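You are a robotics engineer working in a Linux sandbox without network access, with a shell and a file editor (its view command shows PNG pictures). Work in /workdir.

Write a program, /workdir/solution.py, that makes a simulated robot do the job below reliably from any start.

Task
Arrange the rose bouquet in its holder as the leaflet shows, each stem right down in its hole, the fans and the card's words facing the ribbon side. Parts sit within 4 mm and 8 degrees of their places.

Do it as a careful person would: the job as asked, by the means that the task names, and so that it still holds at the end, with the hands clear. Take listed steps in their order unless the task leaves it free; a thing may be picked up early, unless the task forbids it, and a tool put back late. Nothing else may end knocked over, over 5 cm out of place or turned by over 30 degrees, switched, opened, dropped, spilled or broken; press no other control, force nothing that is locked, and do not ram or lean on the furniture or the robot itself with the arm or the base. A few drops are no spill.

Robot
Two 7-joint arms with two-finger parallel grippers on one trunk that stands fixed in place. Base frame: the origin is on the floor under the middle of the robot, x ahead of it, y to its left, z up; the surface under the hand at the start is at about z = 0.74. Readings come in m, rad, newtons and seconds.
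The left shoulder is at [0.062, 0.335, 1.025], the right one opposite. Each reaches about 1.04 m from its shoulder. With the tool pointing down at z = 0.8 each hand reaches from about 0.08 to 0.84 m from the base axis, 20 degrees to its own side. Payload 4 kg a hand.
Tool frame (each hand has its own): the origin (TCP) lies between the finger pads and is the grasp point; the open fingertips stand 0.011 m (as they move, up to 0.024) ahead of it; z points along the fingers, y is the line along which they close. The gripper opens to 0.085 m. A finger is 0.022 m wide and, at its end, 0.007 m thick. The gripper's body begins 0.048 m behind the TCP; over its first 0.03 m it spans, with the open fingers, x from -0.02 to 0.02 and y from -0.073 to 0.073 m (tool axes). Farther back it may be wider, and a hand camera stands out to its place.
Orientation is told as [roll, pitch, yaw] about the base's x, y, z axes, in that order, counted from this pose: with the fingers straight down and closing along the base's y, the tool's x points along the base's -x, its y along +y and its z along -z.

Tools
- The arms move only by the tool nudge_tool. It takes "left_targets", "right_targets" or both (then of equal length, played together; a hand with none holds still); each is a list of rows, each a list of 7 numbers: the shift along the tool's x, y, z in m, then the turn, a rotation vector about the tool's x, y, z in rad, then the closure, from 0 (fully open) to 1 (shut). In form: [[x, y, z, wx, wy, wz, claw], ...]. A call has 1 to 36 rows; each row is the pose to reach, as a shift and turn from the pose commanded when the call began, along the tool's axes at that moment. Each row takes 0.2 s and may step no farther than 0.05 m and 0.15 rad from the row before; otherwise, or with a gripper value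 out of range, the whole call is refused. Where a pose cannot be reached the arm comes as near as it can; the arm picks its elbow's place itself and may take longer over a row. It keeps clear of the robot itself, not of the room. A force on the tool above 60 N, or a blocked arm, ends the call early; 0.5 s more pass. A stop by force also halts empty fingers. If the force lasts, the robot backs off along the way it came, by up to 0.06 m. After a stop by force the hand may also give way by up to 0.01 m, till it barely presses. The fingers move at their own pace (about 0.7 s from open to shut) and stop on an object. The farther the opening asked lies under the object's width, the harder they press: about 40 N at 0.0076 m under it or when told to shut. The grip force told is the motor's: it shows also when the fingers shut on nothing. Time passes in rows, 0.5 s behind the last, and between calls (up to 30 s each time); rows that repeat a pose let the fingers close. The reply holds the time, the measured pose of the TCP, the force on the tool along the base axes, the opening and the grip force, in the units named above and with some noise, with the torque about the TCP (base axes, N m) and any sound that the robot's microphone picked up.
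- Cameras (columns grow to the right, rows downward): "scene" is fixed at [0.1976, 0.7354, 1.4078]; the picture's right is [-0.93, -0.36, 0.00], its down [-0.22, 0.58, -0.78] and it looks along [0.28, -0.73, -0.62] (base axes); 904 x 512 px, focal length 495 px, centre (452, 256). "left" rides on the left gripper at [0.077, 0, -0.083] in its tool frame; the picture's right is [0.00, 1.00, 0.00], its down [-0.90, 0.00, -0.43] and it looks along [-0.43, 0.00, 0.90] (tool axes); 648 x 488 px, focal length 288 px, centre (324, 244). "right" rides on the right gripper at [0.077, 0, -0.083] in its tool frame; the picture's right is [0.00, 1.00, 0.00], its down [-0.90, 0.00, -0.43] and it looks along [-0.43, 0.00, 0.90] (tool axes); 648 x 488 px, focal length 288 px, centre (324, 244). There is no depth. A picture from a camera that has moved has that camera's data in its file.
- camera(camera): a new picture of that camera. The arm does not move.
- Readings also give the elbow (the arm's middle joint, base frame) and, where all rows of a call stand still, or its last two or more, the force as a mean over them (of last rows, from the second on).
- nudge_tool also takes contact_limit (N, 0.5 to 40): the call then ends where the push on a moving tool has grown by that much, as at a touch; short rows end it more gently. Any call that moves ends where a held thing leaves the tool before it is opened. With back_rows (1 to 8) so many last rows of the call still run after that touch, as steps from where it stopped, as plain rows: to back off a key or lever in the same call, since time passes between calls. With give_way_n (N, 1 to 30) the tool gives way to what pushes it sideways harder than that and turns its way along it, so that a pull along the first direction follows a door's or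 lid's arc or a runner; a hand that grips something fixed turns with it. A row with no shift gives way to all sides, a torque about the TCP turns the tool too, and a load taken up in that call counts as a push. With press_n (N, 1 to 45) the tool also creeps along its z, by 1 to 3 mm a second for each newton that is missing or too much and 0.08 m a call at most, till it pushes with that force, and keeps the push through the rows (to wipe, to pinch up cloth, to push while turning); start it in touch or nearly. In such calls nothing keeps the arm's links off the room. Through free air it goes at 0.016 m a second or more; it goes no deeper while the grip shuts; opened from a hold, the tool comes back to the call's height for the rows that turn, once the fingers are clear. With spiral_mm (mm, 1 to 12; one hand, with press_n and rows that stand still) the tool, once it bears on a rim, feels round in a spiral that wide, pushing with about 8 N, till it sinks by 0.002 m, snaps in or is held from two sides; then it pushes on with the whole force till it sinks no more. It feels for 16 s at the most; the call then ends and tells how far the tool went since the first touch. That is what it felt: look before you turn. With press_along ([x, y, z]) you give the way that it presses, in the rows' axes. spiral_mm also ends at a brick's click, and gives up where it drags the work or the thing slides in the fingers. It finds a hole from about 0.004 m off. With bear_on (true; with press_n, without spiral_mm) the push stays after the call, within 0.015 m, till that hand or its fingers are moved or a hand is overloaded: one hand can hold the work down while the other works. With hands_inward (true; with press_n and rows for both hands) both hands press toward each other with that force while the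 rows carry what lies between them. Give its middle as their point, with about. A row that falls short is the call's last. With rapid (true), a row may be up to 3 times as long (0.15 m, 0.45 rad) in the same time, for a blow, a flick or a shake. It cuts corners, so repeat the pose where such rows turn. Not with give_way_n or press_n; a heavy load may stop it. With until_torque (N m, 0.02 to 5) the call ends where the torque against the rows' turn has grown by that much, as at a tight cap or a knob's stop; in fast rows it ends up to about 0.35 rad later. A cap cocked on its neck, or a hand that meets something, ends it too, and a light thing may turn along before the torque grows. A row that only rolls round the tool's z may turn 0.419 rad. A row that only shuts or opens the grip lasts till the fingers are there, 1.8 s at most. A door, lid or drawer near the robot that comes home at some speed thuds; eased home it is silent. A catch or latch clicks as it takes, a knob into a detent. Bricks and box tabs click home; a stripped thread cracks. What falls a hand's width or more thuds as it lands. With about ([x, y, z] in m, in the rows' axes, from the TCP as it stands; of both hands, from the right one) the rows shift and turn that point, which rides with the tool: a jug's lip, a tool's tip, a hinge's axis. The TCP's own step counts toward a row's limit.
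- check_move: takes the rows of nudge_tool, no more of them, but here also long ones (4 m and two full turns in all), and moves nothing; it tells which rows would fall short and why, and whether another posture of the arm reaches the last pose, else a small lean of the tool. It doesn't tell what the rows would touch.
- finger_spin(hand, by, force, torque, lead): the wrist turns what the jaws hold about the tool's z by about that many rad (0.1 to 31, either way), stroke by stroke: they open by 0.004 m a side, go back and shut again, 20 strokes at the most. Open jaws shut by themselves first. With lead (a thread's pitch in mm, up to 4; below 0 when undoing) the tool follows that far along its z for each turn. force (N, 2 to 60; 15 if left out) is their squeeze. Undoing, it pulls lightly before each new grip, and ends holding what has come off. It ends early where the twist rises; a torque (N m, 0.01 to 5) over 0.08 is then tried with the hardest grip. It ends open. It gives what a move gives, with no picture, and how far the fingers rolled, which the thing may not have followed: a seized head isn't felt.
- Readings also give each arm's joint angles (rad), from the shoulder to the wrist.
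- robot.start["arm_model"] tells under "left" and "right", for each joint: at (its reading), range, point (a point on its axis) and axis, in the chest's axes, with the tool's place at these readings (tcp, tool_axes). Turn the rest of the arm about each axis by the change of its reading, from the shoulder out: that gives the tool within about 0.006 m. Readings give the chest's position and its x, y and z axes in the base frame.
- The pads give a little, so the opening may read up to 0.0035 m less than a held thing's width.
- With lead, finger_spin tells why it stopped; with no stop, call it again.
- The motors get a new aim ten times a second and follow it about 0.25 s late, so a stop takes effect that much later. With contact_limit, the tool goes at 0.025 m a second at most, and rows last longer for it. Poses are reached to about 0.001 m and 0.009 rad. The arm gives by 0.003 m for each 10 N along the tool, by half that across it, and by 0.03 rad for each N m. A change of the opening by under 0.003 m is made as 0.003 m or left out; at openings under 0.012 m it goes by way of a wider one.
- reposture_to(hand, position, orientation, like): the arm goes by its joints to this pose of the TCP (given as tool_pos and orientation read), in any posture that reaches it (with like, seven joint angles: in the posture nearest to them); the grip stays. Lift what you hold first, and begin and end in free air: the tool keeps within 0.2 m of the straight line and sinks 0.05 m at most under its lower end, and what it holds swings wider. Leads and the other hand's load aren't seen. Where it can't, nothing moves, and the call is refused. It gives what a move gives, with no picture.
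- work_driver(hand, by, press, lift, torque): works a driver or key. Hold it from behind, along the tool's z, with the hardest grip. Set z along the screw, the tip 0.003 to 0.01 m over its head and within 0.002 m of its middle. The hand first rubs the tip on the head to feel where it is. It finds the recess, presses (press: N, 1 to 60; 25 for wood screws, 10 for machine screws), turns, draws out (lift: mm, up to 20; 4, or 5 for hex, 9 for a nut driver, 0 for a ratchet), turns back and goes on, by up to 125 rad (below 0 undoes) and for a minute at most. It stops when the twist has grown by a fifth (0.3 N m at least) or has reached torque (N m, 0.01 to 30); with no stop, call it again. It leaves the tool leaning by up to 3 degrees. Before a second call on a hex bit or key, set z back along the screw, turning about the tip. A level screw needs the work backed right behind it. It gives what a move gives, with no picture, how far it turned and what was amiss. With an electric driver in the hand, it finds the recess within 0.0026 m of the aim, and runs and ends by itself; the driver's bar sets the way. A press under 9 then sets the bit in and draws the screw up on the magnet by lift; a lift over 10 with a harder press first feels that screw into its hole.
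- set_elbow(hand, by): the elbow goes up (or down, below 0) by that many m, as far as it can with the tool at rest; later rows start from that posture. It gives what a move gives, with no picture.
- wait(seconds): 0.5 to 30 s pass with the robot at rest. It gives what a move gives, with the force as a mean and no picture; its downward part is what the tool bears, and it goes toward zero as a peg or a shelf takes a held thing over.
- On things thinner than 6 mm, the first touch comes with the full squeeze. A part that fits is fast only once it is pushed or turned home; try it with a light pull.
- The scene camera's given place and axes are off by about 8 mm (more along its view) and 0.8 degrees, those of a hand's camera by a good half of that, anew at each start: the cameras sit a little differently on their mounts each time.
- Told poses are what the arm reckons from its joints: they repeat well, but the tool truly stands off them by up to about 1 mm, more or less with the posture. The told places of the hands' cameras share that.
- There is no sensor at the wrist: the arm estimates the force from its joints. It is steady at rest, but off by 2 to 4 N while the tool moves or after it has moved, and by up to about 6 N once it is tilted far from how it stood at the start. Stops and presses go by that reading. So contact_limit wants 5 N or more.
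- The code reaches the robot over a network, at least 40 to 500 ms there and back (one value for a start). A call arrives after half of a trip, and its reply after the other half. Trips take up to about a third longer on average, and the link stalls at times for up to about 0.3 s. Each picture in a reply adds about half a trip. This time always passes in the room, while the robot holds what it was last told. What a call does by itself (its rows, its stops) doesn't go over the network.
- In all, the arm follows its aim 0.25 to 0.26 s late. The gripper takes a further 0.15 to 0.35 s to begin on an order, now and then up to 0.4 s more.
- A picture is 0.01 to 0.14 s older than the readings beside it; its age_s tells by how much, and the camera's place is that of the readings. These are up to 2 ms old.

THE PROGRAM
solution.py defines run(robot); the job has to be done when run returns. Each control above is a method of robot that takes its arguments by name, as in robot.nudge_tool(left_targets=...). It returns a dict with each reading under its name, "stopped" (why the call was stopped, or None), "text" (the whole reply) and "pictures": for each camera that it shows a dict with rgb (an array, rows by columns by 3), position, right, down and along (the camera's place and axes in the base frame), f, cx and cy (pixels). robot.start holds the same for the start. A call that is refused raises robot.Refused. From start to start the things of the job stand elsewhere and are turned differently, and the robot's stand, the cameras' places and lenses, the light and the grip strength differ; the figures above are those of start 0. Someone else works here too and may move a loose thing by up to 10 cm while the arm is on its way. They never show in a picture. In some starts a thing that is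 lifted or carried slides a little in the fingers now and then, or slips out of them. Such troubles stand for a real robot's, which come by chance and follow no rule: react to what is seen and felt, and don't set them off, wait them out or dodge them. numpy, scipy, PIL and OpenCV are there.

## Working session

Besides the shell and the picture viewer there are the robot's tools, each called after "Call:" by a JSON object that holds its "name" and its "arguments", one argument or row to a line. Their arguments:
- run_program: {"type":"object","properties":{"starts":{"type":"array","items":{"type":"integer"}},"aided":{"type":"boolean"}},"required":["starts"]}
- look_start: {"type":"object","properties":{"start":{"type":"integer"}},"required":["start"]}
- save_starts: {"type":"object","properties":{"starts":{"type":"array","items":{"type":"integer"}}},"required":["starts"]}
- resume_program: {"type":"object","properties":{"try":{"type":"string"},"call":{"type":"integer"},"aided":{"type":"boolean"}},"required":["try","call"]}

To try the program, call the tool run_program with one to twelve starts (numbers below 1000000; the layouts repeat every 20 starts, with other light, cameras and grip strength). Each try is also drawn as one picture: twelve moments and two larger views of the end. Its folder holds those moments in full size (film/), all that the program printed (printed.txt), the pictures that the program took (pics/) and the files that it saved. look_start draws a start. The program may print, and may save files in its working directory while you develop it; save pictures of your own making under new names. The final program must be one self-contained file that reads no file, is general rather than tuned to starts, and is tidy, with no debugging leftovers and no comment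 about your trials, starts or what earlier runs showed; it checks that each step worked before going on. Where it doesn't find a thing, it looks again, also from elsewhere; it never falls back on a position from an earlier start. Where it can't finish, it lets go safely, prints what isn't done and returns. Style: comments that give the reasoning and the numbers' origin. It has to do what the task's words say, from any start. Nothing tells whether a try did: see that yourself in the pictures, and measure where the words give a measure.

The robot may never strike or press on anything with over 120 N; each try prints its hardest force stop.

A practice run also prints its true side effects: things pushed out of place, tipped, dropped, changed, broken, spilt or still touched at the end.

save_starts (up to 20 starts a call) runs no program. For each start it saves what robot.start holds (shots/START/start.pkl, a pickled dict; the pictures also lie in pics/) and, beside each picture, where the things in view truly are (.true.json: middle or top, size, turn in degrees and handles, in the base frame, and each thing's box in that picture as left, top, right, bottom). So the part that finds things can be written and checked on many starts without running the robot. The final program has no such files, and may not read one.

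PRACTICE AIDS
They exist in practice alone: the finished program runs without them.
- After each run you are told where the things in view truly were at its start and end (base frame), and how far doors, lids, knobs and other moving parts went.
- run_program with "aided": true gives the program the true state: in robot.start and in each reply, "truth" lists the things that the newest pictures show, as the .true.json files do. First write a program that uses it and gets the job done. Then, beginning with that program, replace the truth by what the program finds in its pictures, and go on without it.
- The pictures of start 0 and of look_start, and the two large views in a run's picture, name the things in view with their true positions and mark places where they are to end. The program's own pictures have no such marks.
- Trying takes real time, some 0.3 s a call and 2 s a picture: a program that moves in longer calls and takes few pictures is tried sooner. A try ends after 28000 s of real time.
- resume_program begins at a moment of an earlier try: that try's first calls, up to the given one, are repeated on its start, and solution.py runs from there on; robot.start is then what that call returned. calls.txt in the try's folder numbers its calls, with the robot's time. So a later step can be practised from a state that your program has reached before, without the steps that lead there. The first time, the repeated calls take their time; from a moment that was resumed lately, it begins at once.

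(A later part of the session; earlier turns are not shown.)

```bash
cd /workdir && cat src/h_plan.py
```

```text
# ----------------------------------------------------------------------------------------------
# Choosing the part, the arm and the grip
# ----------------------------------------------------------------------------------------------

APPROACH = 0.06       # the fingers come and go along their own line over this distance
HOVER = 0.03          # a part begins its way down this far over what stands round its place
EASY = 1.2            # a plan of this cost is taken without a search for a better one
GROPE = 0.004         # so much lower than it is seen, the ground under a lying part may be felt for
ENTERED = 0.015       # a stem that is this deep is in its hole, and not just in the rim
SLACKS = 0, 0.004, 0.009
DETOUR = 2.5          # the cost of laying a flower down and gripping it anew


@dataclass(eq=False)
class Visit:
    """The tool's pose at a thing, with the straight ways to it and away from it."""
    tool: np.ndarray
    way_in: np.ndarray     # from that pose to where the way in begins
    way_out: np.ndarray
    posture: np.ndarray    # where the way in begins
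    opening: float
    cost: float


@dataclass(eq=False)
class Plan:
    arm: Arm
    part: Thing
    grip: Grip
    pick: Visit
    slot: Slot             # None if the part is only to be laid down where it can be gripped better
    cost: float


def cheapest(plans):
    return min(filter(None, plans), key=lambda plan: plan.cost, default=None)


def skin_gaps(skins, tools, solids, enough):
    return np.min([clearance(carry(tools, skin), solids, enough) for skin in skins], 0)


def assess(arm, tools, way_in, way_out, opening, solids):
    """What it costs to visit each of these poses, and the postures to begin with. Poses that are out
    of reach, or that leave too little room, cost infinitely much."""
    costs, postures = np.zeros(len(tools)), np.zeros((len(tools), 7))
    ways = [np.broadcast_to(way, (len(tools), 3)) for way in (way_in, way_out)]
    wrists = carry(tools, -0.31 * Z)
    chosen = np.flatnonzero((tools[:, 2, 2] < -0.15) & (length(wrists - arm.shoulder) < 0.74))
    near = [solid for solid in solids if len(chosen) and solid.distance(tools[chosen, :3, 3]).min() < 0.42]
    # The fingers need 1 mm and would like 6; the hand, farther from what was looked at, 5 and 15.
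    for skins, least, ample in ((finger_skins(opening), 0.001, 0.006), (HAND_SKINS, 0.005, 0.015)):
        gaps = np.full(len(tools), ample)
        for shift in [0 * ways[0]] + [share * way for way in ways for share in (0.15, 0.4, 0.7, 1)]:
            if len(chosen):
                gaps[chosen] = np.minimum(gaps[chosen], skin_gaps(skins, shifted(tools, shift)[chosen], near, ample))
                chosen = chosen[gaps[chosen] > least]
        costs += 1.5 * ((ample - gaps) / (ample - least)) ** 2
    if len(chosen):
        postures[chosen], reached = arm.solve(shifted(tools, ways[0])[chosen])
        chosen = chosen[reached]
    angles = postures.copy()
    for shift in (0 * ways[0], ways[1]):
        if len(chosen):
            ends, reached = arm.converge(shifted(tools, shift)[chosen], angles[chosen], 10)
            room = clearance(arm.link_points(ends), solids, 0.1) - LINK_RADIUS
            sound = reached & (room > 0.01) & (np.abs(ends - angles[chosen]).max(1) < 0.7)
            angles[chosen] = ends
            # A wrist that is nearly straight, or an elbow, makes the joints race in a straight move.
            costs[chosen] += ramp(np.abs(ends[:, 5]), 0.5, 0.15) + 0.3 * ramp(ends[:, 3], 0.7, 0.4)
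            chosen = chosen[sound]
    costs += 0.1 * np.abs(postures[:, 4]) + 0.03 * np.abs(postures[:, 6]) + 0.5 * (postures[:, 5] < 0)
    return np.where(np.isin(np.arange(len(tools)), chosen), costs, np.inf), postures


def best_visits(arm, grips, tools, way_in, way_out, openings, solids, surcharge=0.0):
    """The best visit with each grip, of its row of tool poses. A way of None leads along the fingers."""
    visits = {}
    ways = [-APPROACH * tools[..., :3, 2] if way is None else np.broadcast_to(way, tools.shape[:2] + (3,))
            for way in (way_in, way_out)]
    for opening in sorted(set(openings)):
        rows = np.flatnonzero(np.equal(openings, opening))
        costs, postures = assess(arm, tools[rows].reshape(-1, 4, 4), *(way[rows].reshape(-1, 3) for way in ways), opening, solids)
        costs = costs.reshape(len(rows), -1) + np.broadcast_to(surcharge, tools.shape[:2])[rows]
        for row, cost, posture in zip(rows, costs, postures.reshape(len(rows), -1, 7)):
            best = np.argmin(cost)
            if np.isfinite(cost[best]):
                visits[grips[row]] = Visit(tools[row, best], ways[0][row, best], ways[1][row, best], posture[best], opening, cost[best])
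    return visits


def way_up(part, firm, yielding):
    """The shift that takes the part out from among its neighbours, and a cost for brushing them. From
    under something it is drawn out along its own length."""
    if part.standing or part.kind in STRIPS:
        return 0.07 * Z, 0.0
    shifts = 0.07 * unit([Z + lean * heading(azimuth) for lean in (0, 0.5, 1) for azimuth in np.arange(8) * np.pi / 4])
    shifts = np.vstack([shifts, np.outer([-0.1, 0.1], unit(part.axis * [1, 1, 0])) + 0.015 * Z])
    skin = np.vstack([solid.skin(0.006) for solid in part.solids()])
    points = skin + shifts[:, None, None] * np.linspace(0.15, 1, 12)[:, None, None]
    firm = [solid.grown(0.004) for solid in firm if solid.distance(skin).min() > -0.004 and solid.skin(1)[:, 2].max() > BOARD + 0.03]
    onward = points[:, -1:] + np.outer(np.linspace(0, 0.1, 12), Z)[:, None]
    costs = (100 * (0.003 - clearance(points, yielding, 0.003)).mean(1) + 4 * length(shifts[:, :2])
             - 500 * (clearance(points, firm, 0) + clearance(onward, firm, 0)).mean(1))
    return shifts[np.argmin(costs)], costs.min()


class Planner:
    def __init__(self, cell):
        self.cell, self.scene = cell, cell.scene
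        self.failures = []     # tool poses at which a pick came to nothing
        self.slack = 0.0       # by how much the hand may nudge other parts aside; the other margins shrink with it

    def obstacles(self, part=None):
        """The solids round a part: the firm ones, and those that yield, since they lie loose or have play in their holes."""
        others = [other for other in self.scene.parts() if other is not part and other.kind not in STRIPS]
        return self.scene.solids(part, *others), [solid.grown(-self.slack) for other in others for solid in other.solids()]

    def picks(self, arm, part, grips):
        firm, yielding = self.obstacles(part)
        lift, brush = way_up(part, firm, yielding)
        if not part.standing and part.kind not in STRIPS:
            # The fingers may go down until they feel what the part lies on, which may not be known.
            firm = [solid.at(pose(-GROPE * Z)) if solid.skin(1)[:, 2].max() < BOARD + 0.001 else solid for solid in firm]
            lowest = min(solid.skin(0.01)[:, 2].min() for solid in part.solids())
            firm.append(Solid.rod(0.03, [*part.middle[:2], TABLE - 0.01], [*part.middle[:2], lowest - GROPE]))
            firm = [solid.grown(-self.slack / 3) if solid.skin(1)[:, 2].max() > BOARD else solid for solid in firm]
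        solids = firm + yielding
        tools = part.place @ spun(np.array(part.kind.turns)) @ np.array([grip.place for grip in grips])[:, None]
        surcharge = np.full(tools.shape[:2], brush)
        for failure in self.failures:
            alike = np.einsum("...ij,ij->...", tools[..., :3, 1:3], failure[:3, 1:3]) / 2
            surcharge += ramp(alike, 0.85, 1) * (length(tools[..., :3, 3] - failure[:3, 3]) < 0.015)
        return best_visits(arm, grips, tools, None, lift, [grip.opening - 0.4 * self.slack for grip in grips], solids, surcharge)

    def seats(self, arm, slot, grips, holds, hover):
        """Visits to a slot, for the part held in these ways."""
        goal, solids = self.scene.goal(slot), sum(self.obstacles(), [])
        turns = np.arange(12) * np.pi / 6 if slot.board else np.array(slot.kind.turns)
        tools = goal @ spun(turns) @ inverse(np.array(holds))[:, None]
        surcharge = 0.0
        if slot.depth:        # a stem that is held low down is let go before it is home
            fingers = carry(tools, lattice([-0.011, 0.011], 0, fingertip(0)))[..., 2].min(-1)
            early = np.maximum(goal[2, 3] + slot.depth + 0.004 - fingers, 0)
            tools, surcharge = shifted(tools, early[..., None] * Z), np.where(early < slot.depth - ENTERED, 0, np.inf)
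        lowest = goal[2, 3] - (0 if slot.depth else slot.kind.size)
        tops = [part.place[2, 3] + part.kind.size - 10 * self.slack for part in self.scene.parts()
                if part.kind in ROSES and part.standing and length(part.middle - goal[:3, 3]) < 0.2]
        rise = max(tops + [TABLE + 0.075, lowest + slot.depth]) + hover - self.slack - lowest
        return best_visits(arm, grips, tools, rise * Z, None, [grip.release for grip in grips], solids, surcharge)

    def prospects(self, arm, slot, grips=None):
        """The same for these grips, or all that may be taken, with some reach to spare: no part sits just as planned."""
        grips = grips or [grip for grip in slot.kind.grips if grip.final or slot.board]
        return self.seats(arm, slot, grips, [inverse(grip.place) for grip in grips], HOVER + 0.01)

    def seat(self, arm, slot):
        """The visit to a slot with the load as it is held, or None."""
        for self.slack in SLACKS:
            visit = self.seats(arm, slot, [arm.grip], [arm.hold], HOVER).get(arm.grip)
            if visit:
                break
        self.slack = 0.0
        return visit

    def nearer_first(self, point, arms=None):
        return sorted(arms or (self.cell.left, self.cell.right), key=lambda arm: length(arm.shoulder - point))

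    def plans(self, parts, slots, arms=None):
        """For each of the parts the best way to take it straight to one of the slots, or None."""
        seats = {}
        for part in parts:
            options = []
            for arm in self.nearer_first(part.middle, arms) if slots else ():
                picks = self.picks(arm, part, [grip for grip in part.kind.grips if grip.final or slots[0].board])
                for slot in [slot for slot in slots if picks and slot.kind is part.kind]:
                    if (arm, slot) not in seats:
                        seats[arm, slot] = self.prospects(arm, slot, list(picks) if len(parts) == 1 else None)
                    # A row is best filled from its middle, so that one side is always free.
                    options += [Plan(arm, part, grip, picks[grip], slot, grip.cost + picks[grip].cost + seat.cost + 5 * abs(slot.mouth[0]))
                                for grip, seat in seats[arm, slot].items() if grip in picks]
                if options and cheapest(options).cost < EASY:
                    break
            yield cheapest(options)

    def direct(self, parts, slots, arms=None):
        """The best of these plans, or None."""
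        best = None
        for plan in self.plans(parts, slots, arms):
            best = cheapest([best, plan])
            if best and best.cost < EASY:
                break
        return best

    def beds(self, arm, kind, grip, hold, near):
        """Visits that put a part down on the open table, each with the pose that it then lies in."""
        table, holder = self.scene.table, self.scene.holder
        spots = carry(table.place, lattice(np.arange(0.11, 0.6, 0.03), np.arange(0.16, 1.4, 0.03), 0))
        things = self.scene.solids(table) + table.solids()[1:] + [Solid.rod(0.17, *carry(holder.place, np.outer([0, 0.1], Z)))]
        rooms = clearance(spots[:, None] + 0.06 * Z, things, 0.15)
        costs = length(spots - near) + 2 * np.abs(length((spots - arm.shoulder)[:, :2]) - 0.5) - 8 * rooms
        solids, skins = self.scene.solids(), [solid.skin(0.02) for solid in kind.solids]
        for _ in range(5):
            spot = spots[np.argmin(costs)]
            costs[length(spots - spot) < 0.08] = np.inf
            place = pose(spot) @ spun(np.arctan2(*(arm.shoulder - spot)[1::-1]))
            releases, rests = (place @ np.array([getattr(bed, name) for bed in kind.beds]) for name in ("release", "rest"))
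            gaps = skin_gaps(skins, rests, things, 0.04)
            surcharge = [bed.cost for bed in kind.beds] + np.where(gaps > 0.01, 2 * ramp(gaps, 0.04, 0.01), np.inf)
            tools = shifted(releases[:, None] @ spun(np.array(kind.turns)) @ inverse(hold), 0.002 * Z)
            visits = best_visits(arm, range(len(tools)), tools, 0.05 * Z, None, [grip.release] * len(tools), solids, surcharge[:, None])
            for number in sorted(visits, key=lambda number: visits[number].cost)[:3]:
                yield visits[number], Thing(kind, rests[number])

    def bed(self, arm, near):
        """The best of these for the load: one from which it can go straight to its slot, or a sheet to the rack."""
        best = np.inf, None, None
        for visit, part in self.beds(arm, arm.load.kind, arm.grip, arm.hold, near):
            onward = self.direct([part], (self.scene.parking if part.kind in SHEETS else self.scene.next_slots)(part.kind))
            best = min(best, (visit.cost + (onward.cost if onward else 10), visit, part), key=lambda option: option[0])
            if best[0] < DETOUR + 1:
                break
        return best[1:]

    def parking(self, part):
        """The holes of the rack in which a part could be stood, to be gripped anew. For a flower they must lead on."""
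        holes = self.scene.parking(part.kind) if part.kind.bare else []
        if part.kind in SHEETS:
            return holes
        onward = self.plans([Thing(part.kind, self.scene.goal(hole), standing=True) for hole in holes], self.scene.next_slots(part.kind))
        return [hole for hole, plan in zip(holes, onward) if plan and plan.cost < DETOUR + 1]

    def laying(self, part, arms):
        """The best way to lay a part on the open table, or None."""
        plans = [Plan(arm, part, grip, pick, None, grip.cost + pick.cost + 2 * rank)
                 for rank, arm in enumerate(self.nearer_first(part.middle - 0.1 * Y, arms))
                 for grip, pick in self.picks(arm, part, part.kind.grips).items()]
        best = None
        # A flower that is held from its top can't be laid flat.
        for plan in sorted(plans, key=lambda plan: plan.cost + 2 * (part.kind not in STRIPS and abs(plan.grip.place[2, 2]) > 0.8))[:8]:
            if not best or plan.cost < best.cost - 0.5:
                visit, _ = next(self.beds(plan.arm, part.kind, plan.grip, inverse(plan.grip.place), part.middle), (None, None))
                if visit and (not best or plan.cost + visit.cost < best.cost):
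                    best = replace(plan, cost=plan.cost + visit.cost)
        return best

    def detour(self, part, arms):
        """The best way to move a part to where it can be gripped better, or is out of the way; or None.
        The rack is for what stands already, can't be laid down, or has been laid down to no avail. It is
        also the only place where a fallen sheet can be gripped by its faces again."""
        if part.kind in SHEETS:
            plan = self.direct([part], self.parking(part), arms) or (None if part.standing else self.laying(part, arms))
        else:
            plan = self.laying(part, arms)
            if part.laid or part.standing or not plan:
                plan = plan and replace(plan, cost=plan.cost + DETOUR * part.laid + part.standing)
                plan = cheapest([plan, self.direct([part], self.parking(part), arms)])
        return plan and replace(plan, cost=plan.cost + DETOUR * (1 + part.laid))

    def choose(self, parts, slots, arms=None):
        """The next move toward filling one of the slots with one of the parts, or None."""
        def gap(other):
            return clearance(np.vstack([solid.skin(0.02) for part in parts for solid in part.solids()])[None], other.solids(), 1)[0]

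        plan = None
        for self.slack in SLACKS if parts else ():
            plan = self.direct(sorted(parts, key=lambda part: not part.standing), slots, arms)
            if not plan and not any(self.prospects(arm, slot) for arm in self.nearer_first(parts[0].middle) for slot in slots):
                continue       # the slots are hemmed in, and no detour of a part would change that
            if not plan or plan.cost > DETOUR + 1:
                plan = cheapest([plan] + [self.detour(part, arms) for part in parts])
            if not plan:
                # None of them can be gripped, so what is nearest to them is taken away.
                others = [other for other in self.scene.loose if other not in parts and other.laid < 2 and gap(other) < 0.08]
                plan = next(filter(None, (self.detour(other, arms) for other in sorted(others, key=gap))), None)
            if plan:
                break
        self.slack = 0.0
        return plan

    def station(self, arm, watcher, raised):
        """Where to show the load to the other hand's camera, with nothing between them: four tool poses
        a quarter turn apart, the posture for the first of them, and the watcher's posture."""
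        kind, side, solids = arm.load.kind, np.sign(arm.shoulder[1]), self.scene.solids()
        load = np.vstack([solid.skin(0.02) for solid in arm.load.solids(arm.hold)])
        swept = [Solid.rod(length(load[:, :2]).max() + 0.02, 0, load[:, 2].max()), Solid.rod(0.09, -0.08, 0.02), Solid.rod(0.125, -0.17, -0.08)]
        swept_skin = np.vstack([solid.skin(0.03) for solid in swept])
        # A part that slips out should neither roll over the table's edge nor fall into the bouquet.
        edge = self.scene.table.place[0, 3]
        ahead = max(edge + 0.13, 0.38) + np.arange(0, 0.22, 0.03)
        raised += 0.06 * (kind is FAN)      # its pale stick must not be seen against the table
        heights = TABLE + 0.13 + raised + load[:, 2].max() + np.arange(0, 0.16, 0.025)
        spots = pose(lattice(ahead, side * np.arange(0.1, 0.45, 0.05), heights), TOOL_AT_REST)
        spots = spots[clearance(carry(spots, swept_skin), solids, 0.03) > 0.02]
        gaps = spots[:, 0, 3] - edge, length((spots[:, :3, 3] - self.scene.holder.middle)[:, :2])
        costs = 3 * spots[:, 2, 3] + 2 * np.maximum(0.3 - np.array(gaps), 0).sum(0) + length(spots[:, :2, 3] - [0.5, 0.25 * side]) / 2
        for spot in spots[np.argsort(costs)[::7][:40]]:
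            tip, target = (carry(spot, carry(arm.hold, along * Z)[2] * Z) for along in (0, min(kind.bare / 2, 0.04)))
            azimuth = np.arctan2(*(watcher.shoulder + 0.2 * X - target)[1::-1])
            blocked = solids + [solid.at(spot) for solid in swept + HAND_SOLIDS[-1:]]
            lookout = self.cell.viewpoint(watcher, target, azimuth, 2 * DEG, 0.25, blocked)
            if lookout is None:
                continue
            # Seen end on, a slanting stem would hide behind its head: it is shown at 45 degrees to the sight line.
            eye = carry(watcher.forward(lookout)[0][0], CAMERA_PLACE)
            sight = unit((eye - target) * [1, 1, 0])
            wide = length(arm.hold[:2, 3]) + 0.03
            stems = tip + lattice(np.linspace(-wide, wide, 7), 0, [-0.015, 0.01, 0.04]) @ frame(Z, np.cross(Z, sight)).T
            if any(solid.grown(0.005).hides(eye, stems).any() for solid in solids):
                continue
            places = shifted(spot, np.outer([-0.024, -0.008, 0.008, 0.024], np.cross(Z, sight)))
            postures = arm.converge(places, self.cell.resting_posture(arm), 30)[0]
            postures[:, 6] = np.sign(arm.angles[6] or 1) * np.array([3, 1, -1, -3]) * np.pi / 4
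            facing = arm.forward(postures[0])[0][0, :3, 0]
            offset = np.arctan2(np.cross(sight, facing)[2], sight @ facing) % (np.pi / 2) - np.pi / 4
            postures[:, 6] += np.clip(offset, -0.4, 0.4) * -np.sign(arm.forward(postures[0])[2][0, 6, 2])
            tools = arm.forward(postures)[0]
            if (length(tools[:, :3, 3] - places[:, :3, 3]) < 0.002).all():
                return tools, postures[0], lookout
        raise Setback(f"no place to look at the {kind.name} in the hand")
```

```bash
cd /workdir && cat src/i_hands.py src/j_job.py
```

```text
# ----------------------------------------------------------------------------------------------
# Handling one part
# ----------------------------------------------------------------------------------------------

HOME = 0.005           # a part that is stopped this near the bottom has reached it
GIVE = 0.012           # the arm and the pads give by so much before a touch is felt
CREEP = 0.0012         # per row: a stop comes 0.25 s late, and each further mm pushes with 3 N more


def ring(radius, count):
    return [radius * heading(2 * np.pi * n / count) for n in range(count)]


class Hands:
    def __init__(self, cell, planner):
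        self.cell, self.scene, self.planner = cell, cell.scene, planner

    def check_load(self, arm):
        if not arm.holds_something():
            raise Surprise(f"the {arm.load.kind.name} is no longer in the {arm.side} hand")

    def feel(self, arm, goal, last=0.012):
        """Goes straight to a pose, slowly over the last stretch, and stops at a touch. Returns how far short it ends."""
        way = arm.tool[:3, 3] - goal[:3, 3]
        stopped = length(way) > last + 0.002 and arm.glide(shifted(goal, last * unit(way)), 0.004, contact_limit=TOUCH)
        stopped = stopped or arm.glide(goal, 1.5 * CREEP, contact_limit=TOUCH)
        return length(arm.tool[:3, 3] - goal[:3, 3]) if stopped else 0.0

    def pick(self, plan):
        arm, part, grip, visit = plan.arm, plan.part, plan.grip, plan.pick
        arm.set_opening(visit.opening)
        self.cell.begin(arm, visit)
        arm.glide(shifted(visit.tool, visit.way_in))
        present = self.scene.still_there(part, self.cell.snap(arm))
        part.score = 0         # whatever happens from here on may shift it
        if not present:
            raise Setback(f"the {part.kind.name} is no longer where it was seen")
        short, fault = self.feel(arm, visit.tool), "the fingers met something on their way to"
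        if short < GROPE + 0.001:
            arm.glide(shifted(arm.tool, unit(visit.way_in) * 0.001 * (short > 0)))
            arm.set_opening(0)
            # Foam gives by half, and so do the leaves of a sprig.
            held = arm.holds_something() and 0.35 * grip.width < arm.width < grip.width + 0.004
            fault = None if held else f"the fingers shut to {arm.width * 1000:.0f} mm on"
        if fault:
            arm.set_opening(visit.opening)
            arm.glide(shifted(arm.tool, visit.way_in), 0.01)
            self.planner.failures.append(visit.tool)
            raise Setback(f"{fault} the {part.kind.name}")
        self.scene.loose.remove(part)
        arm.load, arm.grip, arm.hold = part, grip, inverse(grip.place)
        arm.glide(shifted(arm.tool, visit.way_out), 0.005)
        self.check_load(arm)

    def gauge_strip(self, arm):
        view = self.cell.snap(arm)
        view.told = inverse(arm.tool) @ view.told
        found = find_held_strip(view, arm.load.kind, inverse(arm.grip.place))
        if not found.certain:
            raise Setback(f"the holes of the {arm.load.kind.name} are not to be seen in the hand")
        arm.hold = found.place

    def gauge_stem(self, arm, raised):
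        """Measures how the stem sits in the fingers.

        The other hand's camera stands still while the wrist spins in quarter turns, so its own error
        cancels. The hand steps aside each time: the stem is what differs between the pictures.
        """
        kind, watcher = arm.load.kind, self.cell.other(arm)
        tools, posture, lookout = self.planner.station(arm, watcher, raised)
        self.cell.travel(arm, posture)
        self.cell.travel(watcher, lookout, make_way=False)
        views = []
        for tool in tools:
            arm.glide(tool)
            self.check_load(arm)
            view = self.cell.snap(watcher)
            view.told = inverse(arm.tool) @ view.told
            views.append(view)
        contrast = 0.27 if kind is FAN else 0.45      # a fan's stick is of pale wood
        found = Survey(views, change_evidence(views, contrast)).find_held(kind, arm.grip)
        if not found.certain:
            raise Setback(f"the stem of the {kind.name} is not to be seen in the hand")
        arm.hold = found.place

    def let_go(self, arm, visit):
        part, arm.load = arm.load, None
        arm.set_opening(visit.opening)
        arm.glide(shifted(arm.tool, visit.way_out), 0.006)
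        return part

    def sink(self, arm, slot, down, early):
        """Lowers the load from just over its slot until the bottom is felt, or to so far short of it.
        Returns False if it has met the rim instead."""
        def held_up(goal, above, stride, limit):
            return arm.glide(shifted(down, goal * Z), stride, contact_limit=limit) and (arm.tool - down)[2, 3] > above

        # Foam is soft: a stem that has missed its hole may sink 23 mm into it before a touch is felt.
        inside = max(early, slot.depth - (0.024 if slot.foam else ENTERED)) if slot.depth else HOME
        if held_up(inside, inside, CREEP, TOUCH):
            return False
        if not early and held_up(-GIVE, HOME, 1.5 * CREEP, TOUCH + 1):      # it rubs in its hole
            held_up(-GIVE, HOME, CREEP, 2 * TOUCH)
        return True

    def seat(self, arm, slot, visit):
        """Sets the load into its slot. Where it meets the rim, it is lifted and tried a little aside:
        sliding it over the foam would turn it in the fingers."""
        base = self.scene.base(slot)
        self.cell.begin(arm, visit)
        self.check_load(arm)
        if self.scene.moved(Survey([self.cell.snap(arm)]), base) is not None:
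            raise Setback(f"the {base.kind.name} is no longer where it was seen")
        planned = visit.tool @ arm.hold
        place = pose(self.scene.goal(slot)[:3, 3], planned[:3, :3])
        early = round((planned - place)[2, 3], 3)
        over = ((slot.depth or STRIP_DEPTHS[slot.kind]) + 0.007) * Z
        for number, aside in enumerate([0 * Z] + (ring(0.003, 6) if slot.depth else ring(0.002, 4))):
            if not slot.depth:
                self.gauge_strip(arm)
            down = place @ pose(aside) @ inverse(arm.hold)
            if not number and self.feel(arm, shifted(down, over), 0) > 0.005:
                break
            arm.glide(shifted(down, over))
            entered = self.sink(arm, slot, down, early)
            self.check_load(arm)
            if entered:
                arm.glide(shifted(arm.tool, 0.001 * Z))
                return replace(self.let_go(arm, visit), place=place, standing=True, score=1.0)
            arm.glide(shifted(arm.tool, (over - (arm.tool - down)[:3, 3]) * Z), 0.004)
        arm.glide(shifted(visit.tool, visit.way_in), 0.005)
        raise Setback(f"the {slot.name} did not go down")

    def lay_down(self, arm, near):
        visit, lying = self.planner.bed(arm, near)
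        if not visit:
            raise Setback(f"no place to lay the {arm.load.kind.name} down")
        self.cell.begin(arm, visit)
        self.check_load(arm)
        self.feel(arm, shifted(visit.tool, -0.002 * Z), 0.02)
        return replace(lying, laid=self.let_go(arm, visit).laid)


# ----------------------------------------------------------------------------------------------
# The job
# ----------------------------------------------------------------------------------------------

MOST_STEPS = 160       # the job takes 36 if each part can go straight to its slot
MOST_SETBACKS = 40
MOST_SURVEYS = 24
MOST_ATTEMPTS = 4      # at a slot, with one grip
FAULTS = Setback, LookupError, ValueError, cv2.error      # the last three from a fit that has nothing to go by
# Where the right and the left camera aim in a survey: first at the middles of the table's halves,
# then, while something is missing, toward its near, far and left parts.
SURVEY_AIMS = [[(0.49, -0.28), (0.46, 0.24)], [(0.40, -0.12), (0.44, 0.46)], [(0.58, -0.36), (0.56, 0.10)]]


@dataclass
class Errand:
    """What is to become of the part in the hand."""
    slot: Slot
    origin: np.ndarray
    attempts: int = 0


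class Job:
    def __init__(self, robot):
        self.cell = Cell(robot)
        self.scene, self.planner = self.cell.scene, Planner(self.cell)
        self.hands = Hands(self.cell, self.planner)
        self.arms = self.cell.right, self.cell.left
        self.surveys = 0
        self.survey_due = True
        self.errand = None
        self.measured = None       # the arm that has measured the holder or a board since it was last touched, and which

    def loaded(self):
        return next((arm for arm in self.arms if arm.load), None)

    def survey_table(self):
        """Pictures of the whole table, from other sides each time, until all parts are accounted for."""
        for aims in SURVEY_AIMS:
            views, phase = [], 0.2 + 0.4 * self.surveys
            self.surveys += 1
            for arm, aim in zip(self.arms, aims):
                views += self.cell.look(arm, overview(np.r_[aim, TABLE + 0.04], phase))
                if not self.scene.holder:
                    calibrate(arm, [view for view in views if view.arm is arm])
                    balance(arm, [view for view in views if view.arm is arm])
            self.scene.find_furniture(views)
            self.scene.take_stock(self.scene.survey(views), list(self.scene.loose))
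            if not self.scene.missing():
                break
        self.survey_due, self.measured = False, None

    def inspect(self, arm, slot, slope=73 * DEG, count=3):
        """Measures a slot with the camera of the arm that will fill it, and checks what is in the holder."""
        base = self.scene.base(slot)
        for _ in range(3):
            target = carry(base.place, slot.mouth * (1 if slot.board else [0.6, 0.5, 1]))
            survey = Survey(self.cell.look(arm, self.cell.round_about(arm, target, slope, 0.24, count)))
            if not self.scene.follow(survey, base):
                break
        self.measured = arm, base
        if slot.board:
            self.scene.put(base, survey.by_empty_holes(base))
            return
        seen = self.scene.measure_holes(survey)
        for filled in self.scene.slots:
            if filled.part and self.scene.check_slot(survey, filled, seen) is False:
                self.scene.loose.append(replace(filled.part, score=0))
                filled.part = None
                raise Surprise(f"the {filled.name} is not to be seen in its place")

    def look_closely(self, arm, part):
        """Returns the parts that this look has found, or found again."""
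        count, slope = (3, 62 * DEG) if part.standing else (4, 60 * DEG)
        target = part.middle if part.standing else carry(part.place, part.kind.middle * 0.7)
        views = self.cell.look(arm, self.cell.round_about(arm, target, slope, 0.25, count))
        survey = self.scene.survey(views)
        for board in self.scene.boards:
            self.scene.follow(survey, board)
        near = [other for other in self.scene.loose if length(other.middle - part.middle) < 0.12]
        self.scene.take_stock(survey, near, {other.kind for other in near})
        return [other for other in self.scene.loose if other.certain and length(other.middle - part.middle) < 0.12]

    def next_plan(self):
        """A plan whose part, and whose slot, the acting arm has just seen for itself; None if all slots are filled."""
        seen, plan = {}, None
        for _ in range(10):
            slots = self.scene.next_slots()
            if not slots:
                return None
            parts = [part for part in self.scene.loose if any(slot.kind is part.kind for slot in slots)]
            doubted = next((part for part in parts if not part.certain and part not in seen), None)
            if doubted:
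                arm = self.planner.nearer_first(doubted.middle)[0]
                seen |= {doubted: None} | dict.fromkeys(self.look_closely(arm, doubted), arm)
                continue
            parts = [part for part in parts if part.certain]
            # The arm that has looked keeps the task, unless its look has shown that to be much harder.
            again = plan and self.planner.choose([part for part in parts if seen.get(part) is plan.arm] or parts, slots, [plan.arm])
            plan = again if again and again.cost < plan.cost + 1.5 else self.planner.choose(parts, slots)
            if not plan:
                raise Surprise(f"no part for the {slots[0].name} " + ("can be gripped" if parts else "is to be seen"))
            if plan.slot and self.measured != (plan.arm, self.scene.base(plan.slot)):
                self.inspect(plan.arm, plan.slot)
            elif seen.get(plan.part) is plan.arm:
                return plan
            seen |= dict.fromkeys(self.look_closely(plan.arm, plan.part), plan.arm)
        raise Surprise("the parts don't look the same from one look to the next")

    def take_next(self):
        plan = self.next_plan()
        if plan:
            self.errand = Errand(plan.slot, plan.part.middle)
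            self.hands.pick(plan)

    def deliver(self, arm):
        """Brings the load to its slot. If that keeps failing it is put aside, to be gripped anew."""
        errand = self.errand
        self.hands.check_load(arm)
        if errand.slot and errand.attempts >= MOST_ATTEMPTS:
            holes = [] if errand.slot.board else self.planner.parking(arm.load)
            errand.slot, errand.attempts = next((hole for hole in holes if self.planner.seat(arm, hole)), None), 0
        errand.attempts += 1
        slot = errand.slot
        if not slot:
            part = self.hands.lay_down(arm, errand.origin)
        else:
            if self.measured != (arm, self.scene.base(slot)):
                self.inspect(arm, slot)
            if not slot.depth:
                self.hands.gauge_strip(arm)
            elif arm.grip.final or arm.grip.width > STEM:
                self.hands.gauge_stem(arm, 0.04 * (errand.attempts - 1))
            visit = self.planner.seat(arm, slot)
            if not visit:
                errand.attempts = MOST_ATTEMPTS
                raise Setback(f"the {slot.name} can't be set in as it is held")
            self.measured = None
            part = self.hands.seat(arm, slot, visit)
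        if slot in self.scene.slots:
            slot.part = part
        else:
            self.scene.loose.append(replace(part, laid=part.laid + 1))

    def step(self):
        """Does the next thing that is due. Returns False once a last look has found all parts in their slots."""
        if self.loaded():
            self.deliver(self.loaded())
        elif self.survey_due:
            if not self.surveys:
                self.cell.unfold()
            self.survey_table()
        elif self.scene.open_slots():
            self.take_next()
        else:
            self.inspect(self.planner.nearer_first(self.scene.holder.middle)[0], self.scene.slots[1], 58 * DEG, 4)
            return False
        return True

    def take_note(self, fault):
        print(f"Setback: {fault}")
        self.survey_due |= type(fault) is not Setback
        if self.loaded() and not self.loaded().holds_something():
            self.loaded().load, self.survey_due = None, True

    def finish(self):
        """Puts down what is still held, draws both arms back and tells what is left."""
        for arm in self.arms:
            try:
                if arm.load:
                    self.scene.loose.append(self.hands.lay_down(arm, self.errand.origin))
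                self.cell.rest(arm)
            except FAULTS as fault:
                self.take_note(fault)
        for slot in self.scene.open_slots():
            print(f"Not done: the {slot.name}")

    def do(self):
        setbacks = 0
        for _ in range(MOST_STEPS):
            try:
                if setbacks >= MOST_SETBACKS or self.surveys > MOST_SURVEYS or not self.step():
                    break
            except FAULTS as fault:
                setbacks += 1
                self.take_note(fault)
        self.finish()


def run(robot):
    Job(robot).do()
```

```bash
cd /workdir && cat rp.py crop.py exp/debug.py exp/dropsheet.py exp/fancheck.py; echo ------; cat tmp/b2.py tmp/ff.py tmp/ov.py; echo -----; cat ev.py par.sh ed.py tr.sh
```

```text
from t7 import *
def tray_of(r):
    if not hasattr(r,'tray'): r.tray=Survey(r.of(r.get('stock',0))).find_board(TRAY,1)
    return replace(r.tray)
class Run:
    def __init__(s,name):
        s.name=name; s.k=int(name.split('start')[1]); s.L=stream(f'/workdir/runs/{name}/log.pkl'); s.snaps={l['call']:l for l in s.L if l['what']=='snap'}
        s.byn={l['n']:l for l in s.snaps.values()}
        s.files=[f for f in sorted(glob.glob(f'/workdir/runs/{name}/pics/*.png')) if not f.split('/')[-1].startswith('000')]
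        s.files.sort(key=lambda f:int(f.split('/')[-1].split('_')[0]))
        s.c=Cell(FakeRobot(s.k))
        for l in s.snaps.values(): a=getattr(s.c,l['side']); a.mount,a.cast=l['mount'],l['cast']
    def view(s,l):
        v=View(dict(l['pic'],rgb=cv2.imread(s.files[l['n']-1])[...,::-1].copy()),getattr(s.c,l['side']),[Solid(*p) for p in l['parts']]); v.call=l['call']; v.n=l['n']; v.snap=l; return v
    def views(s,calls): return [s.view(s.snaps[c]) for c in calls]
    def get(s,what,call): return next(l for l in s.L if l['what']==what and l['call']>=call)
    def all(s,what): return [l for l in s.L if l['what']==what]
    def of(s,l): return [s.view(s.byn[n]) for n in l['views']]
    def cell(s,l):
        """the cell in the state of this dump"""
        st=l['state']; sc=s.c.scene=Scene(); f=lambda t: t and Thing(KINDS[t[0]],t[1].copy(),*t[2:])
        sc.table,sc.leaflet,rack,sc.holder,*tray=map(f,st['furn']); sc.loose=[f(t) for t in st['loose']]; sc.boards=[rack]+(tray or [tray_of(s)])
        for slot,(m,t) in zip(sc.slots,st['slots']): slot.mouth,slot.part=m.copy(),f(t)
        sn=s.snaps[max(c for c in s.snaps if c<=l['call'])]
        for a in (s.c.left,s.c.right): setq(a,sn['q'][a.side])
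        s.truth=sn['truth']
        return s.c
def show(ims,n=3,s=1,f='tmp/a.png'):
    ims=[cv2.resize(i,None,fx=s,fy=s,interpolation=cv2.INTER_AREA if s<1 else cv2.INTER_CUBIC) for i in ims]; ims+=[ims[0]*0]*(-len(ims)%n)
    cv2.imwrite('/workdir/'+f,np.vstack([np.hstack(ims[i:i+n]) for i in range(0,len(ims),n)]))
def desc(t): return f'{t.kind.name[:6]}@{t.middle.round(3)} t{np.arccos(min(1,t.axis[2]))/DEG:.0f} s{t.score:.2f}'
from ev import *
def crops(V,p,half=50,s=2,n=5,things=(),extra=None,most=10):
    ims=[]
    for k,v in sorted(enumerate(V),key=lambda kv:length(kv[1].eye-p)):
        if v.sees(np.array(p,float),[]) and len(ims)<most:
            u=np.round(v.project(np.array(p,float))).astype(int)
            im=draw(v,things,s) if extra is None else cv2.resize(extra(k,v),None,fx=s,fy=s)
            im=cv2.copyMakeBorder(im,*[half*s]*4,cv2.BORDER_CONSTANT); im=im[u[1]*s:(u[1]+2*half)*s,u[0]*s:(u[0]+2*half)*s].copy()
            cv2.putText(im,str(k),(2,12),0,0.45,(0,255,255)); ims.append(im)
    return ims+[ims[0]*0]*(-len(ims)%n)
# ---- debugging hooks (never part of the final program)
import os,pickle,time,traceback
np.set_printoptions(precision=4,suppress=True,linewidth=200)
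_T=open('trace.txt','w',buffering=1); _S={'pics':0,'truth':[],'calls':0,'t':0,'depth':0}; _L=open('log.pkl','wb')
def _log(*a): print('%4d %6.1f'%(_S['calls'],_S['t']),' '*_S['depth'],*a,file=_T)
def _dump(**k): pickle.dump(k,_L); _L.flush()
def _sl(g): return round(np.arctan2(-g.place[0,2],-g.place[2,2])/DEG)
def _state(sc):
    f=lambda t: t and (t.kind.name,t.place.copy(),t.score,t.standing,t.laid)
    return dict(furn=[f(t) for t in (sc.table,sc.leaflet,sc.boards[0],sc.holder,sc.boards[1])],loose=[f(t) for t in sc.loose],slots=[(s.mouth.copy(),f(s.part)) for s in sc.slots])
def _err(t,place=None):
    place=t.place if place is None else place
    nm=t.kind.name.split(); key={'holder':'holder','rose':'rose','strip':nm[0],'card':'card','sprig':'euc','fan':'fan'}[nm[-1]]
    c=carry(place,{'holder':0.035}.get(key,-t.kind.size/2 if nm[-1]=='strip' else t.kind.size/2)*Z)
    tr=min([x for x in _S['truth'] if key in x['name']],key=lambda x:length(c-x['centre']),default=None)
    tl=np.arccos(min(1,place[2,2]))/DEG
    return f"{t.kind.name[:5]}@{c.round(3)} t{tl:.0f} s{t.score:.2f}"+(f" err{((c-tr['centre'])*1000).round(1)} tt{tr.get('tilt')}" if tr and length(c-tr['centre'])<0.2 else '')
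def _wrap(cls,name,before=None,after=None):
    f=getattr(cls,name)
    def g(*a,**k):
        t0=time.process_time()
        if before: _log('>',name,before(*a,**k)); _S['depth']+=1
        try: r=f(*a,**k)
        except Setback as e: _log('! SETBACK',name,e); raise
        finally: _S['depth']-=bool(before)
        if after: _log('<',name,after(r,*a,**k),'[%.1fs]'%(time.process_time()-t0))
        return r
    setattr(cls,name,g)
class _Robot:
    def __init__(s,r): s._r=r; s.start=r.start; s.Refused=r.Refused
    def __getattr__(s,n):
        f=getattr(s._r,n)
        def g(**k):
            r=f(**k); _S['calls']+=1; _S['t']=r.get('t',_S['t'])
            if _S['calls']>2900: raise KeyboardInterrupt
            if n=='camera':
                _S['pics']+=1; _S['last']=r['pictures'][k['camera']]
                for t in r.get('truth') or []:
                    _S['truth']=[o for o in _S['truth'] if not (o['name']==t['name'] and length(np.subtract(o['centre'],t['centre']))<0.02) and o['n']>_S['pics']-24]+[dict(t,n=_S['pics'])]
            return r
        return g
_call=Arm.call
def _c(self,name,**k):
    w=self.width; r=_call(self,name,**k)
    if r or 'contact_limit' in k or abs(w-self.width)>0.0015 or name!='nudge_tool':
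        _log('  ',self.side[0],name[:5],k.get('contact_limit',''),self.tool[:3,3],'F',self.read('wrist_force').round(1),'w%.1f g%.0f'%(self.width*1e3,self.read('grasp_force')),(r or '')[:70].replace('the force on the tool changed by as much as','TOUCH'))
    return r
Arm.call=_c
_snap=Cell.snap
def _s(self,arm):
    v=_snap(self,arm); v.n=_S['pics']; v.call=_S['calls']
    _dump(what='snap',n=v.n,call=v.call,side=arm.side,pic={k:x for k,x in _S['last'].items() if k!='rgb'},parts=[(s.place,s.half,s.is_round) for s in v.robot_parts],mount=arm.mount,cast=arm.cast,truth=_S['truth'],tools={a.side:a.tool for a in (self.left,self.right)},q={a.side:a.angles for a in (self.left,self.right)})
    return v
Cell.snap=_s
def _b(self,survey,wanted,*a):
    _dump(what='stock',call=_S['calls'],views=[v.n for v in survey.views],state=_state(self),wanted=[self.loose.index(p) for p in wanted]); self._old={p:p.place for p in self.loose}
    return f'pics {[v.call for v in survey.views]}'
_wrap(Scene,'take_stock',_b,lambda r,self,survey,wanted,*a:f'{len(self.loose)} loose'+''.join('\n'+' '*20+('' if p in self._old else 'NEW ')+_err(p) for p in self.loose if p not in self._old or p.place is not self._old[p] or not p.certain))
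def _b2(self,survey,base):
    _dump(what='holder',call=_S['calls'],views=[v.n for v in survey.views],state=_state(self)); return f'pics {[v.call for v in survey.views]}'
_wrap(Scene,'moved',None,lambda r,self,survey,base:f'{base.kind.name} moved {r is not None} {survey.agreement(self.looks(base).marks,base.place):.2f} '+('' if r is None else f'{survey.agreement(self.looks(base).marks,r):.2f} {(r-base.place)[:2,3]*1e3} ')+_b2(self,survey,base))
_wrap(Scene,'measure_holes',None,lambda r,self,*a:_err(self.holder)+' '+' '.join(f'{self.slots.index(s)}:{((s.mouth-n.mouth)[:2]*1e3).round(1)}' for s,n in zip(self.slots,arrangement()) if s in r))
_wrap(Scene,'still_there',None,lambda r,self,part,view:f'{r} {Survey([view]).rate(part.kind.marks[:1],1,part.place[None])[0]:.2f} {_err(part)}')
def _b3(self,parts,slots,*a):
    _dump(what='choose',call=_S['calls'],state=_state(self.scene),parts=[self.scene.loose.index(p) for p in parts],failures=list(self.failures)); return len(parts)
_wrap(Planner,'choose',_b3,lambda p,*a:p and f"{p.arm.side} {_err(p.part)} slant {_sl(p.grip)} w{p.grip.width} cost {p.cost:.1f} -> {p.slot.name if p.slot else 'LAY'}")
_wrap(Hands,'pick',lambda self,p:f'{p.part.kind.name} {p.pick.tool[:3,3]}')
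def _g(r,self,arm,*a):
    d=arm.grip.place@arm.hold
    return f"tip {(d[:3,3]*1e3).round(1)} tilt {(d[:2,2]/DEG).round(1)} "+_err(arm.load,arm.tool@arm.hold)
_wrap(Hands,'gauge_stem',lambda *a:'',_g); _wrap(Hands,'gauge_strip',None,_g)
def _fh(r,self,kind,grip):
    _dump(what='gauge',call=_S['calls'],views=[v.n for v in self.views],told=[v.told for v in self.views],kind=kind.name,hold=inverse(grip.place),grip=grip.place,found=r.place); return f'{r.score:.2f} pics {[v.call for v in self.views]}'
_wrap(Survey,'find_held',None,_fh)
_wrap(Planner,'seats',None,None)
def _sb(self,arm,slot,v):
    return f"{slot.name} goal {self.scene.goal(slot)[:3,3]}"
_wrap(Hands,'seat',_sb)
_wrap(Hands,'let_go',lambda self,arm,v:f"off {((arm.tool-v.tool)[:3,3]*1e3).round(1)} mm")
_wrap(Hands,'lay_down',lambda *a:'',lambda r,*a:_err(r))
_route=Arm.route
def _r(self,goal,solids):
    w=_route(self,goal,solids)
    if w is None: _log('NO ROUTE',self.side); _dump(what='route',call=_S['calls'],side=self.side,q=self.angles,goal=goal,solids=[(s.place,s.half,s.is_round) for s in solids],width=self.width,load=self.load and self.load.kind.name,hold=self.hold)
    return w
Arm.route=_r
_wrap(Job,'inspect',lambda self,arm,slot,*a:arm.side)
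_wrap(Job,'look_closely',lambda self,arm,p:arm.side+' '+_err(p))
_wrap(Job,'survey_table',lambda *a:'')
_tn=Job.take_note
def _t(self,f):
    if not isinstance(f,Setback): traceback.print_exception(f,file=_T); _print(''.join(traceback.format_exception(f))[-400:])
    return _tn(self,f)
Job.take_note=_t
_print=print
def print(*a,**k):
    if 'file' in k: return _print(*a,**k)
    _log('PRINT',*a); _S['said']=_S.get('said',0)+1
    if not str(a[0]).startswith('Not done'):
        if _S['said']<=12: _print('%d: %s'%(_S['calls'],str(a[0])[9:90]))
        if _S['said']>_LIMIT: raise KeyboardInterrupt
    elif not _S.get('nd'): _S['nd']=1; _print(*a,'...')
_LIMIT=14
_run=run
def run(robot):
    t0=time.time()
    try: _run(_Robot(robot))
    except KeyboardInterrupt: _print('ABORTED')
    except Exception: traceback.print_exc(file=_T); _print(traceback.format_exc()[-700:])
    _print('real',round(time.time()-t0),'cpu',round(time.process_time()),'pics',_S['pics'])
# practice only: each sheet is let fall once at the station
_gs=Hands.gauge_stem; _rng=np.random.default_rng(); _dropped=collections.Counter()
def _gm(self,arm,raised):
    _gs(self,arm,raised)
    k=arm.load.kind; done=sum(1 for s in self.scene.slots if s.kind is k and s.part)
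    if k in SHEETS and _dropped[k]<=done:
        _dropped[k]+=1; _log('INDUCED DROP',arm.tool[:3,3],'edge',self.scene.table.place[0,3].round(2)); arm.set_opening(0.016); arm.set_opening(0); self.check_load(arm)
Hands.gauge_stem=_gm
_tn2=Job.take_note; _lost=collections.Counter()
def _t2(self,f):
    if 'no part for' in str(f):
        s=self.scene.next_slots()[0]; _lost[s]+=1
        if _lost[s]>=3: self.scene.slots.remove(s); _print('GAVE UP',s.name); _log('GAVE UP',s.name)
    return _tn2(self,f)
Job.take_note=_t2
_LIMIT=24
# practice only: pictures that frame little but the fans, for their true poses
_fin=Job.finish
def _fc(self):
    try:
        arm=self.planner.nearer_first(self.scene.holder.middle)[0]; H=self.scene.holder.place; got=set()
        for x in (-0.2,0.2,0):
            for az in (0,):
                tg=carry(H,np.array([x,0.1+0.15*(x==0),0.2])); v=self.cell.viewpoint(arm,tg,np.arctan2(*(H[:3,3]-tg)[1::-1]),60*DEG,0.2,self.scene.solids())
                if v is not None and self.cell.reach(arm,v):
                    self.cell.snap(arm)
                    for t in _S['truth']:
                        if t['n']==_S['pics'] and 'fan' in t['name']: got.add((*(carry(inverse(H),np.array(t['centre']))*1e3).round().astype(int).tolist(),round((t['yaw']-np.arctan2(H[1,0],H[0,0])/DEG+180)%360-180),t['tilt']))
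        _print('FANS',sorted(got))
    except Exception as e: _print('fancheck',e)
    _fin(self)
Job.finish=_fc
------
import sys; sys.path.insert(0,'/workdir')
from crop import *
for n in sys.argv[1:]:
    r=Run(n); l=r.get('stock',0); V=r.of(l); s=Survey(V); t0=time.process_time(); old=l['state']['furn'][2][1]
    s.confine(Thing(TABLE_TOP,l['state']['furn'][0][1])); s.explain_leaflet(Thing(LEAFLET,l['state']['furn'][1][1]))
    rack=s.find_board(RACK,-1); tray=s.find_board(TRAY,1); t1=time.process_time()-t0
    l=r.get('choose',0); fans=[carry(inverse(tray.place),t[1][:3,3])[:2]*1e3 for t in l['state']['loose'] if t[0]=='fan']
    print(n[-8:],f'{t1:.1f}s rack {rack.score:.2f}',((rack.place-old)[:2,3]*1e3).round(1),f'tray {tray.score:.2f}',tray.place[:2,3].round(3),round(np.arctan2(tray.place[1,0],tray.place[0,0])/DEG,1),np.round(sorted(fans,key=lambda p:p[0])).tolist(),flush=True)
import sys; sys.path.insert(0,'/workdir')
from crop import *
import time
ims=[]
for name,call in eval(sys.argv[1]):
    r=Run(name); l=r.get('stock',call); c=r.cell(l); V=r.of(l); t0=time.time()
    sc=c.scene; sc.take_stock(sc.survey(V),[sc.loose[i] for i in l['wanted']])
    sh=[p for p in sc.loose if p.kind in SHEETS and (not p.standing or p.score<0.75)]
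    print(name,call,[desc(p)+' roll %.0f st%d'%(np.arcsin(p.place[2,0])/DEG,p.standing) for p in sh],{k.name:v for k,v in sc.missing().items()},'%.0fs'%(time.time()-t0),[(t['name'],t['centre']) for t in r.truth if 'card' in t['name']][-1:],flush=True)
    for p in sh: ims+=crops(V,carry(p.place,0.09*Z),75,2,5,[p],most=5)
if ims: show(ims,5)
# ov.py RUN choosecall piccalls... : overlay of the loose parts as believed at that choose
import sys; sys.path.insert(0,'/workdir')
from crop import *
r=Run(sys.argv[1]); c=r.cell(r.get('choose',int(sys.argv[2]))); V=r.views([int(a) for a in sys.argv[3:]])
ims=[]
for t in c.scene.loose:
    print(desc(t),'tip',t.place[:3,3].round(4),'y',t.place[:3,1].round(2))
    if t.kind in SHEETS: ims+=crops(V,carry(t.place,0.07*Z),half=110,s=2,n=4,things=[t])
print([ (t['name'],t['centre'],t.get('tilt')) for t in r.truth if 'fan' in t['name'] or 'card' in t['name']])
show(ims,4)
-----
from rp import *
def truth_of(views):
    T=[]
    for v in views:
        for t in v.snap['truth']:
            if not any(o['name']==t['name'] and np.abs(np.subtract(o['centre'],t['centre'])).max()<0.006 for o in T): T.append(t)
    return T
def data(n):
    if n.isdigit():
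        cell,V,T=load(int(n)); return V['R']+V['L'],T
    r=Run(n); V=r.of(r.get('stock',0))
    for arm in (r.c.left,r.c.right):
        own=[v for v in V if v.arm is arm]
        if np.allclose(arm.mount,np.eye(4)): calibrate(arm,own); balance(arm,own)
    return V,truth_of(V)
def report(sc,T):
    out=[]
    for t in [sc.holder]+sc.loose:
        nm=t.kind.name.split(); key={'holder':'holder','rose':'rose','strip':nm[0],'card':'card','sprig':'euc','fan':'fan'}[nm[-1]]
        c=carry(t.place,{'holder':0.035}.get(key,-t.kind.size/2 if nm[-1]=='strip' else t.kind.size/2)*Z)
        tr=min([x for x in T if key in x['name']],key=lambda x:length(c-x['centre']),default=None)
        if tr is None or key=='fan':
            if t.score<0.7: out.append(f'{key} {t.score:.2f}')
            continue
        e=length(c-tr['centre'])*1000; dt=np.arccos(min(1,t.axis[2]))/DEG-tr['tilt']
        if e>5 or abs(dt)>6 or t.score<0.5: out.append(f"{'**' if e>11 or abs(dt)>12 else ''}{nm[0][:3]}{tr['tilt']}:{e:.0f}/{dt:.0f}/{t.score:.2f}"+(f'@{t.middle.round(2)}'.replace(' ',',') if e>11 else ''))
    miss=collections.Counter(s.kind.name for s in sc.slots); miss.subtract(t.kind.name for t in sc.loose)
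    return ' '.join(out)+(' MISSING '+str(list((+miss).elements()))+str([t['centre'] for t in T if 'rose' in t['name'] and min(length(carry(p.place,0.054*Z)-t['centre']) for p in sc.loose)>0.02]) if +miss else '')
if __name__=='__main__':
  for n in sys.argv[1:]:
    V,T=data(n); t0=time.process_time(); sc=Scene()
    try: sc.find_furniture(V); sc.take_stock(sc.survey(V),[])
    except Setback as e: print(n,e); continue
    print(n,report(sc,T),round(time.process_time()-t0),flush=True)
    pickle.dump([(t.kind.name,t.place,t.score,t.standing) for t in [sc.table,sc.leaflet,sc.boards[0],sc.holder,sc.boards[1]]+sc.loose],open(f'tmp/found{n.split("start")[-1]}.pkl','wb'))
#!/bin/bash
# par.sh script args... : two processes, sorted output
s=$1; shift; a=(); b=(); i=0
for x in "$@"; do if ((i++%2)); then b+=($x); else a+=($x); fi; done
python3 $s "${a[@]}" > tmp/p1.txt 2>&1 & sleep 2; python3 $s "${b[@]}" > tmp/p2.txt 2>&1; wait; cat tmp/p1.txt tmp/p2.txt | sort -s -k1,1
def sub(f,a,b):
    f='/workdir/'+(f if '/' in f or f.endswith('.py') else 'src/'+[n for n in __import__('os').listdir('/workdir/src') if n[0]==f][0])
    s=open(f).read(); assert s.count(a)==1,(f,s.count(a),a); open(f,'w').write(s.replace(a,b))
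def span(f,a,b,new):
    """replace from the start of a up to (not including) b; b=None: to the end"""
    f='/workdir/'+(f if '/' in f or f.endswith('.py') else 'src/'+[n for n in __import__('os').listdir('/workdir/src') if n[0]==f][0])
    s=open(f).read(); assert s.count(a)==1,(f,s.count(a),a); i=s.index(a); k=len(s) if b is None else s.index(b,i+1)
    open(f,'w').write(s[:i]+new+s[k:])
#!/bin/bash
# tr.sh RUN from to : trace lines between two call numbers
awk -v a=$2 -v b=$3 '{ if ($1 ~ /^[0-9]+$/) c=$1; if (c>=a && c<=b) print }' runs/$1/trace.txt | sed 's/   */ /g' | grep -v repos | sed "s/stopped in row/STOP/; s/(.* hand): the force on the tool changed.*//" | cut -c1-${4:-170}
```

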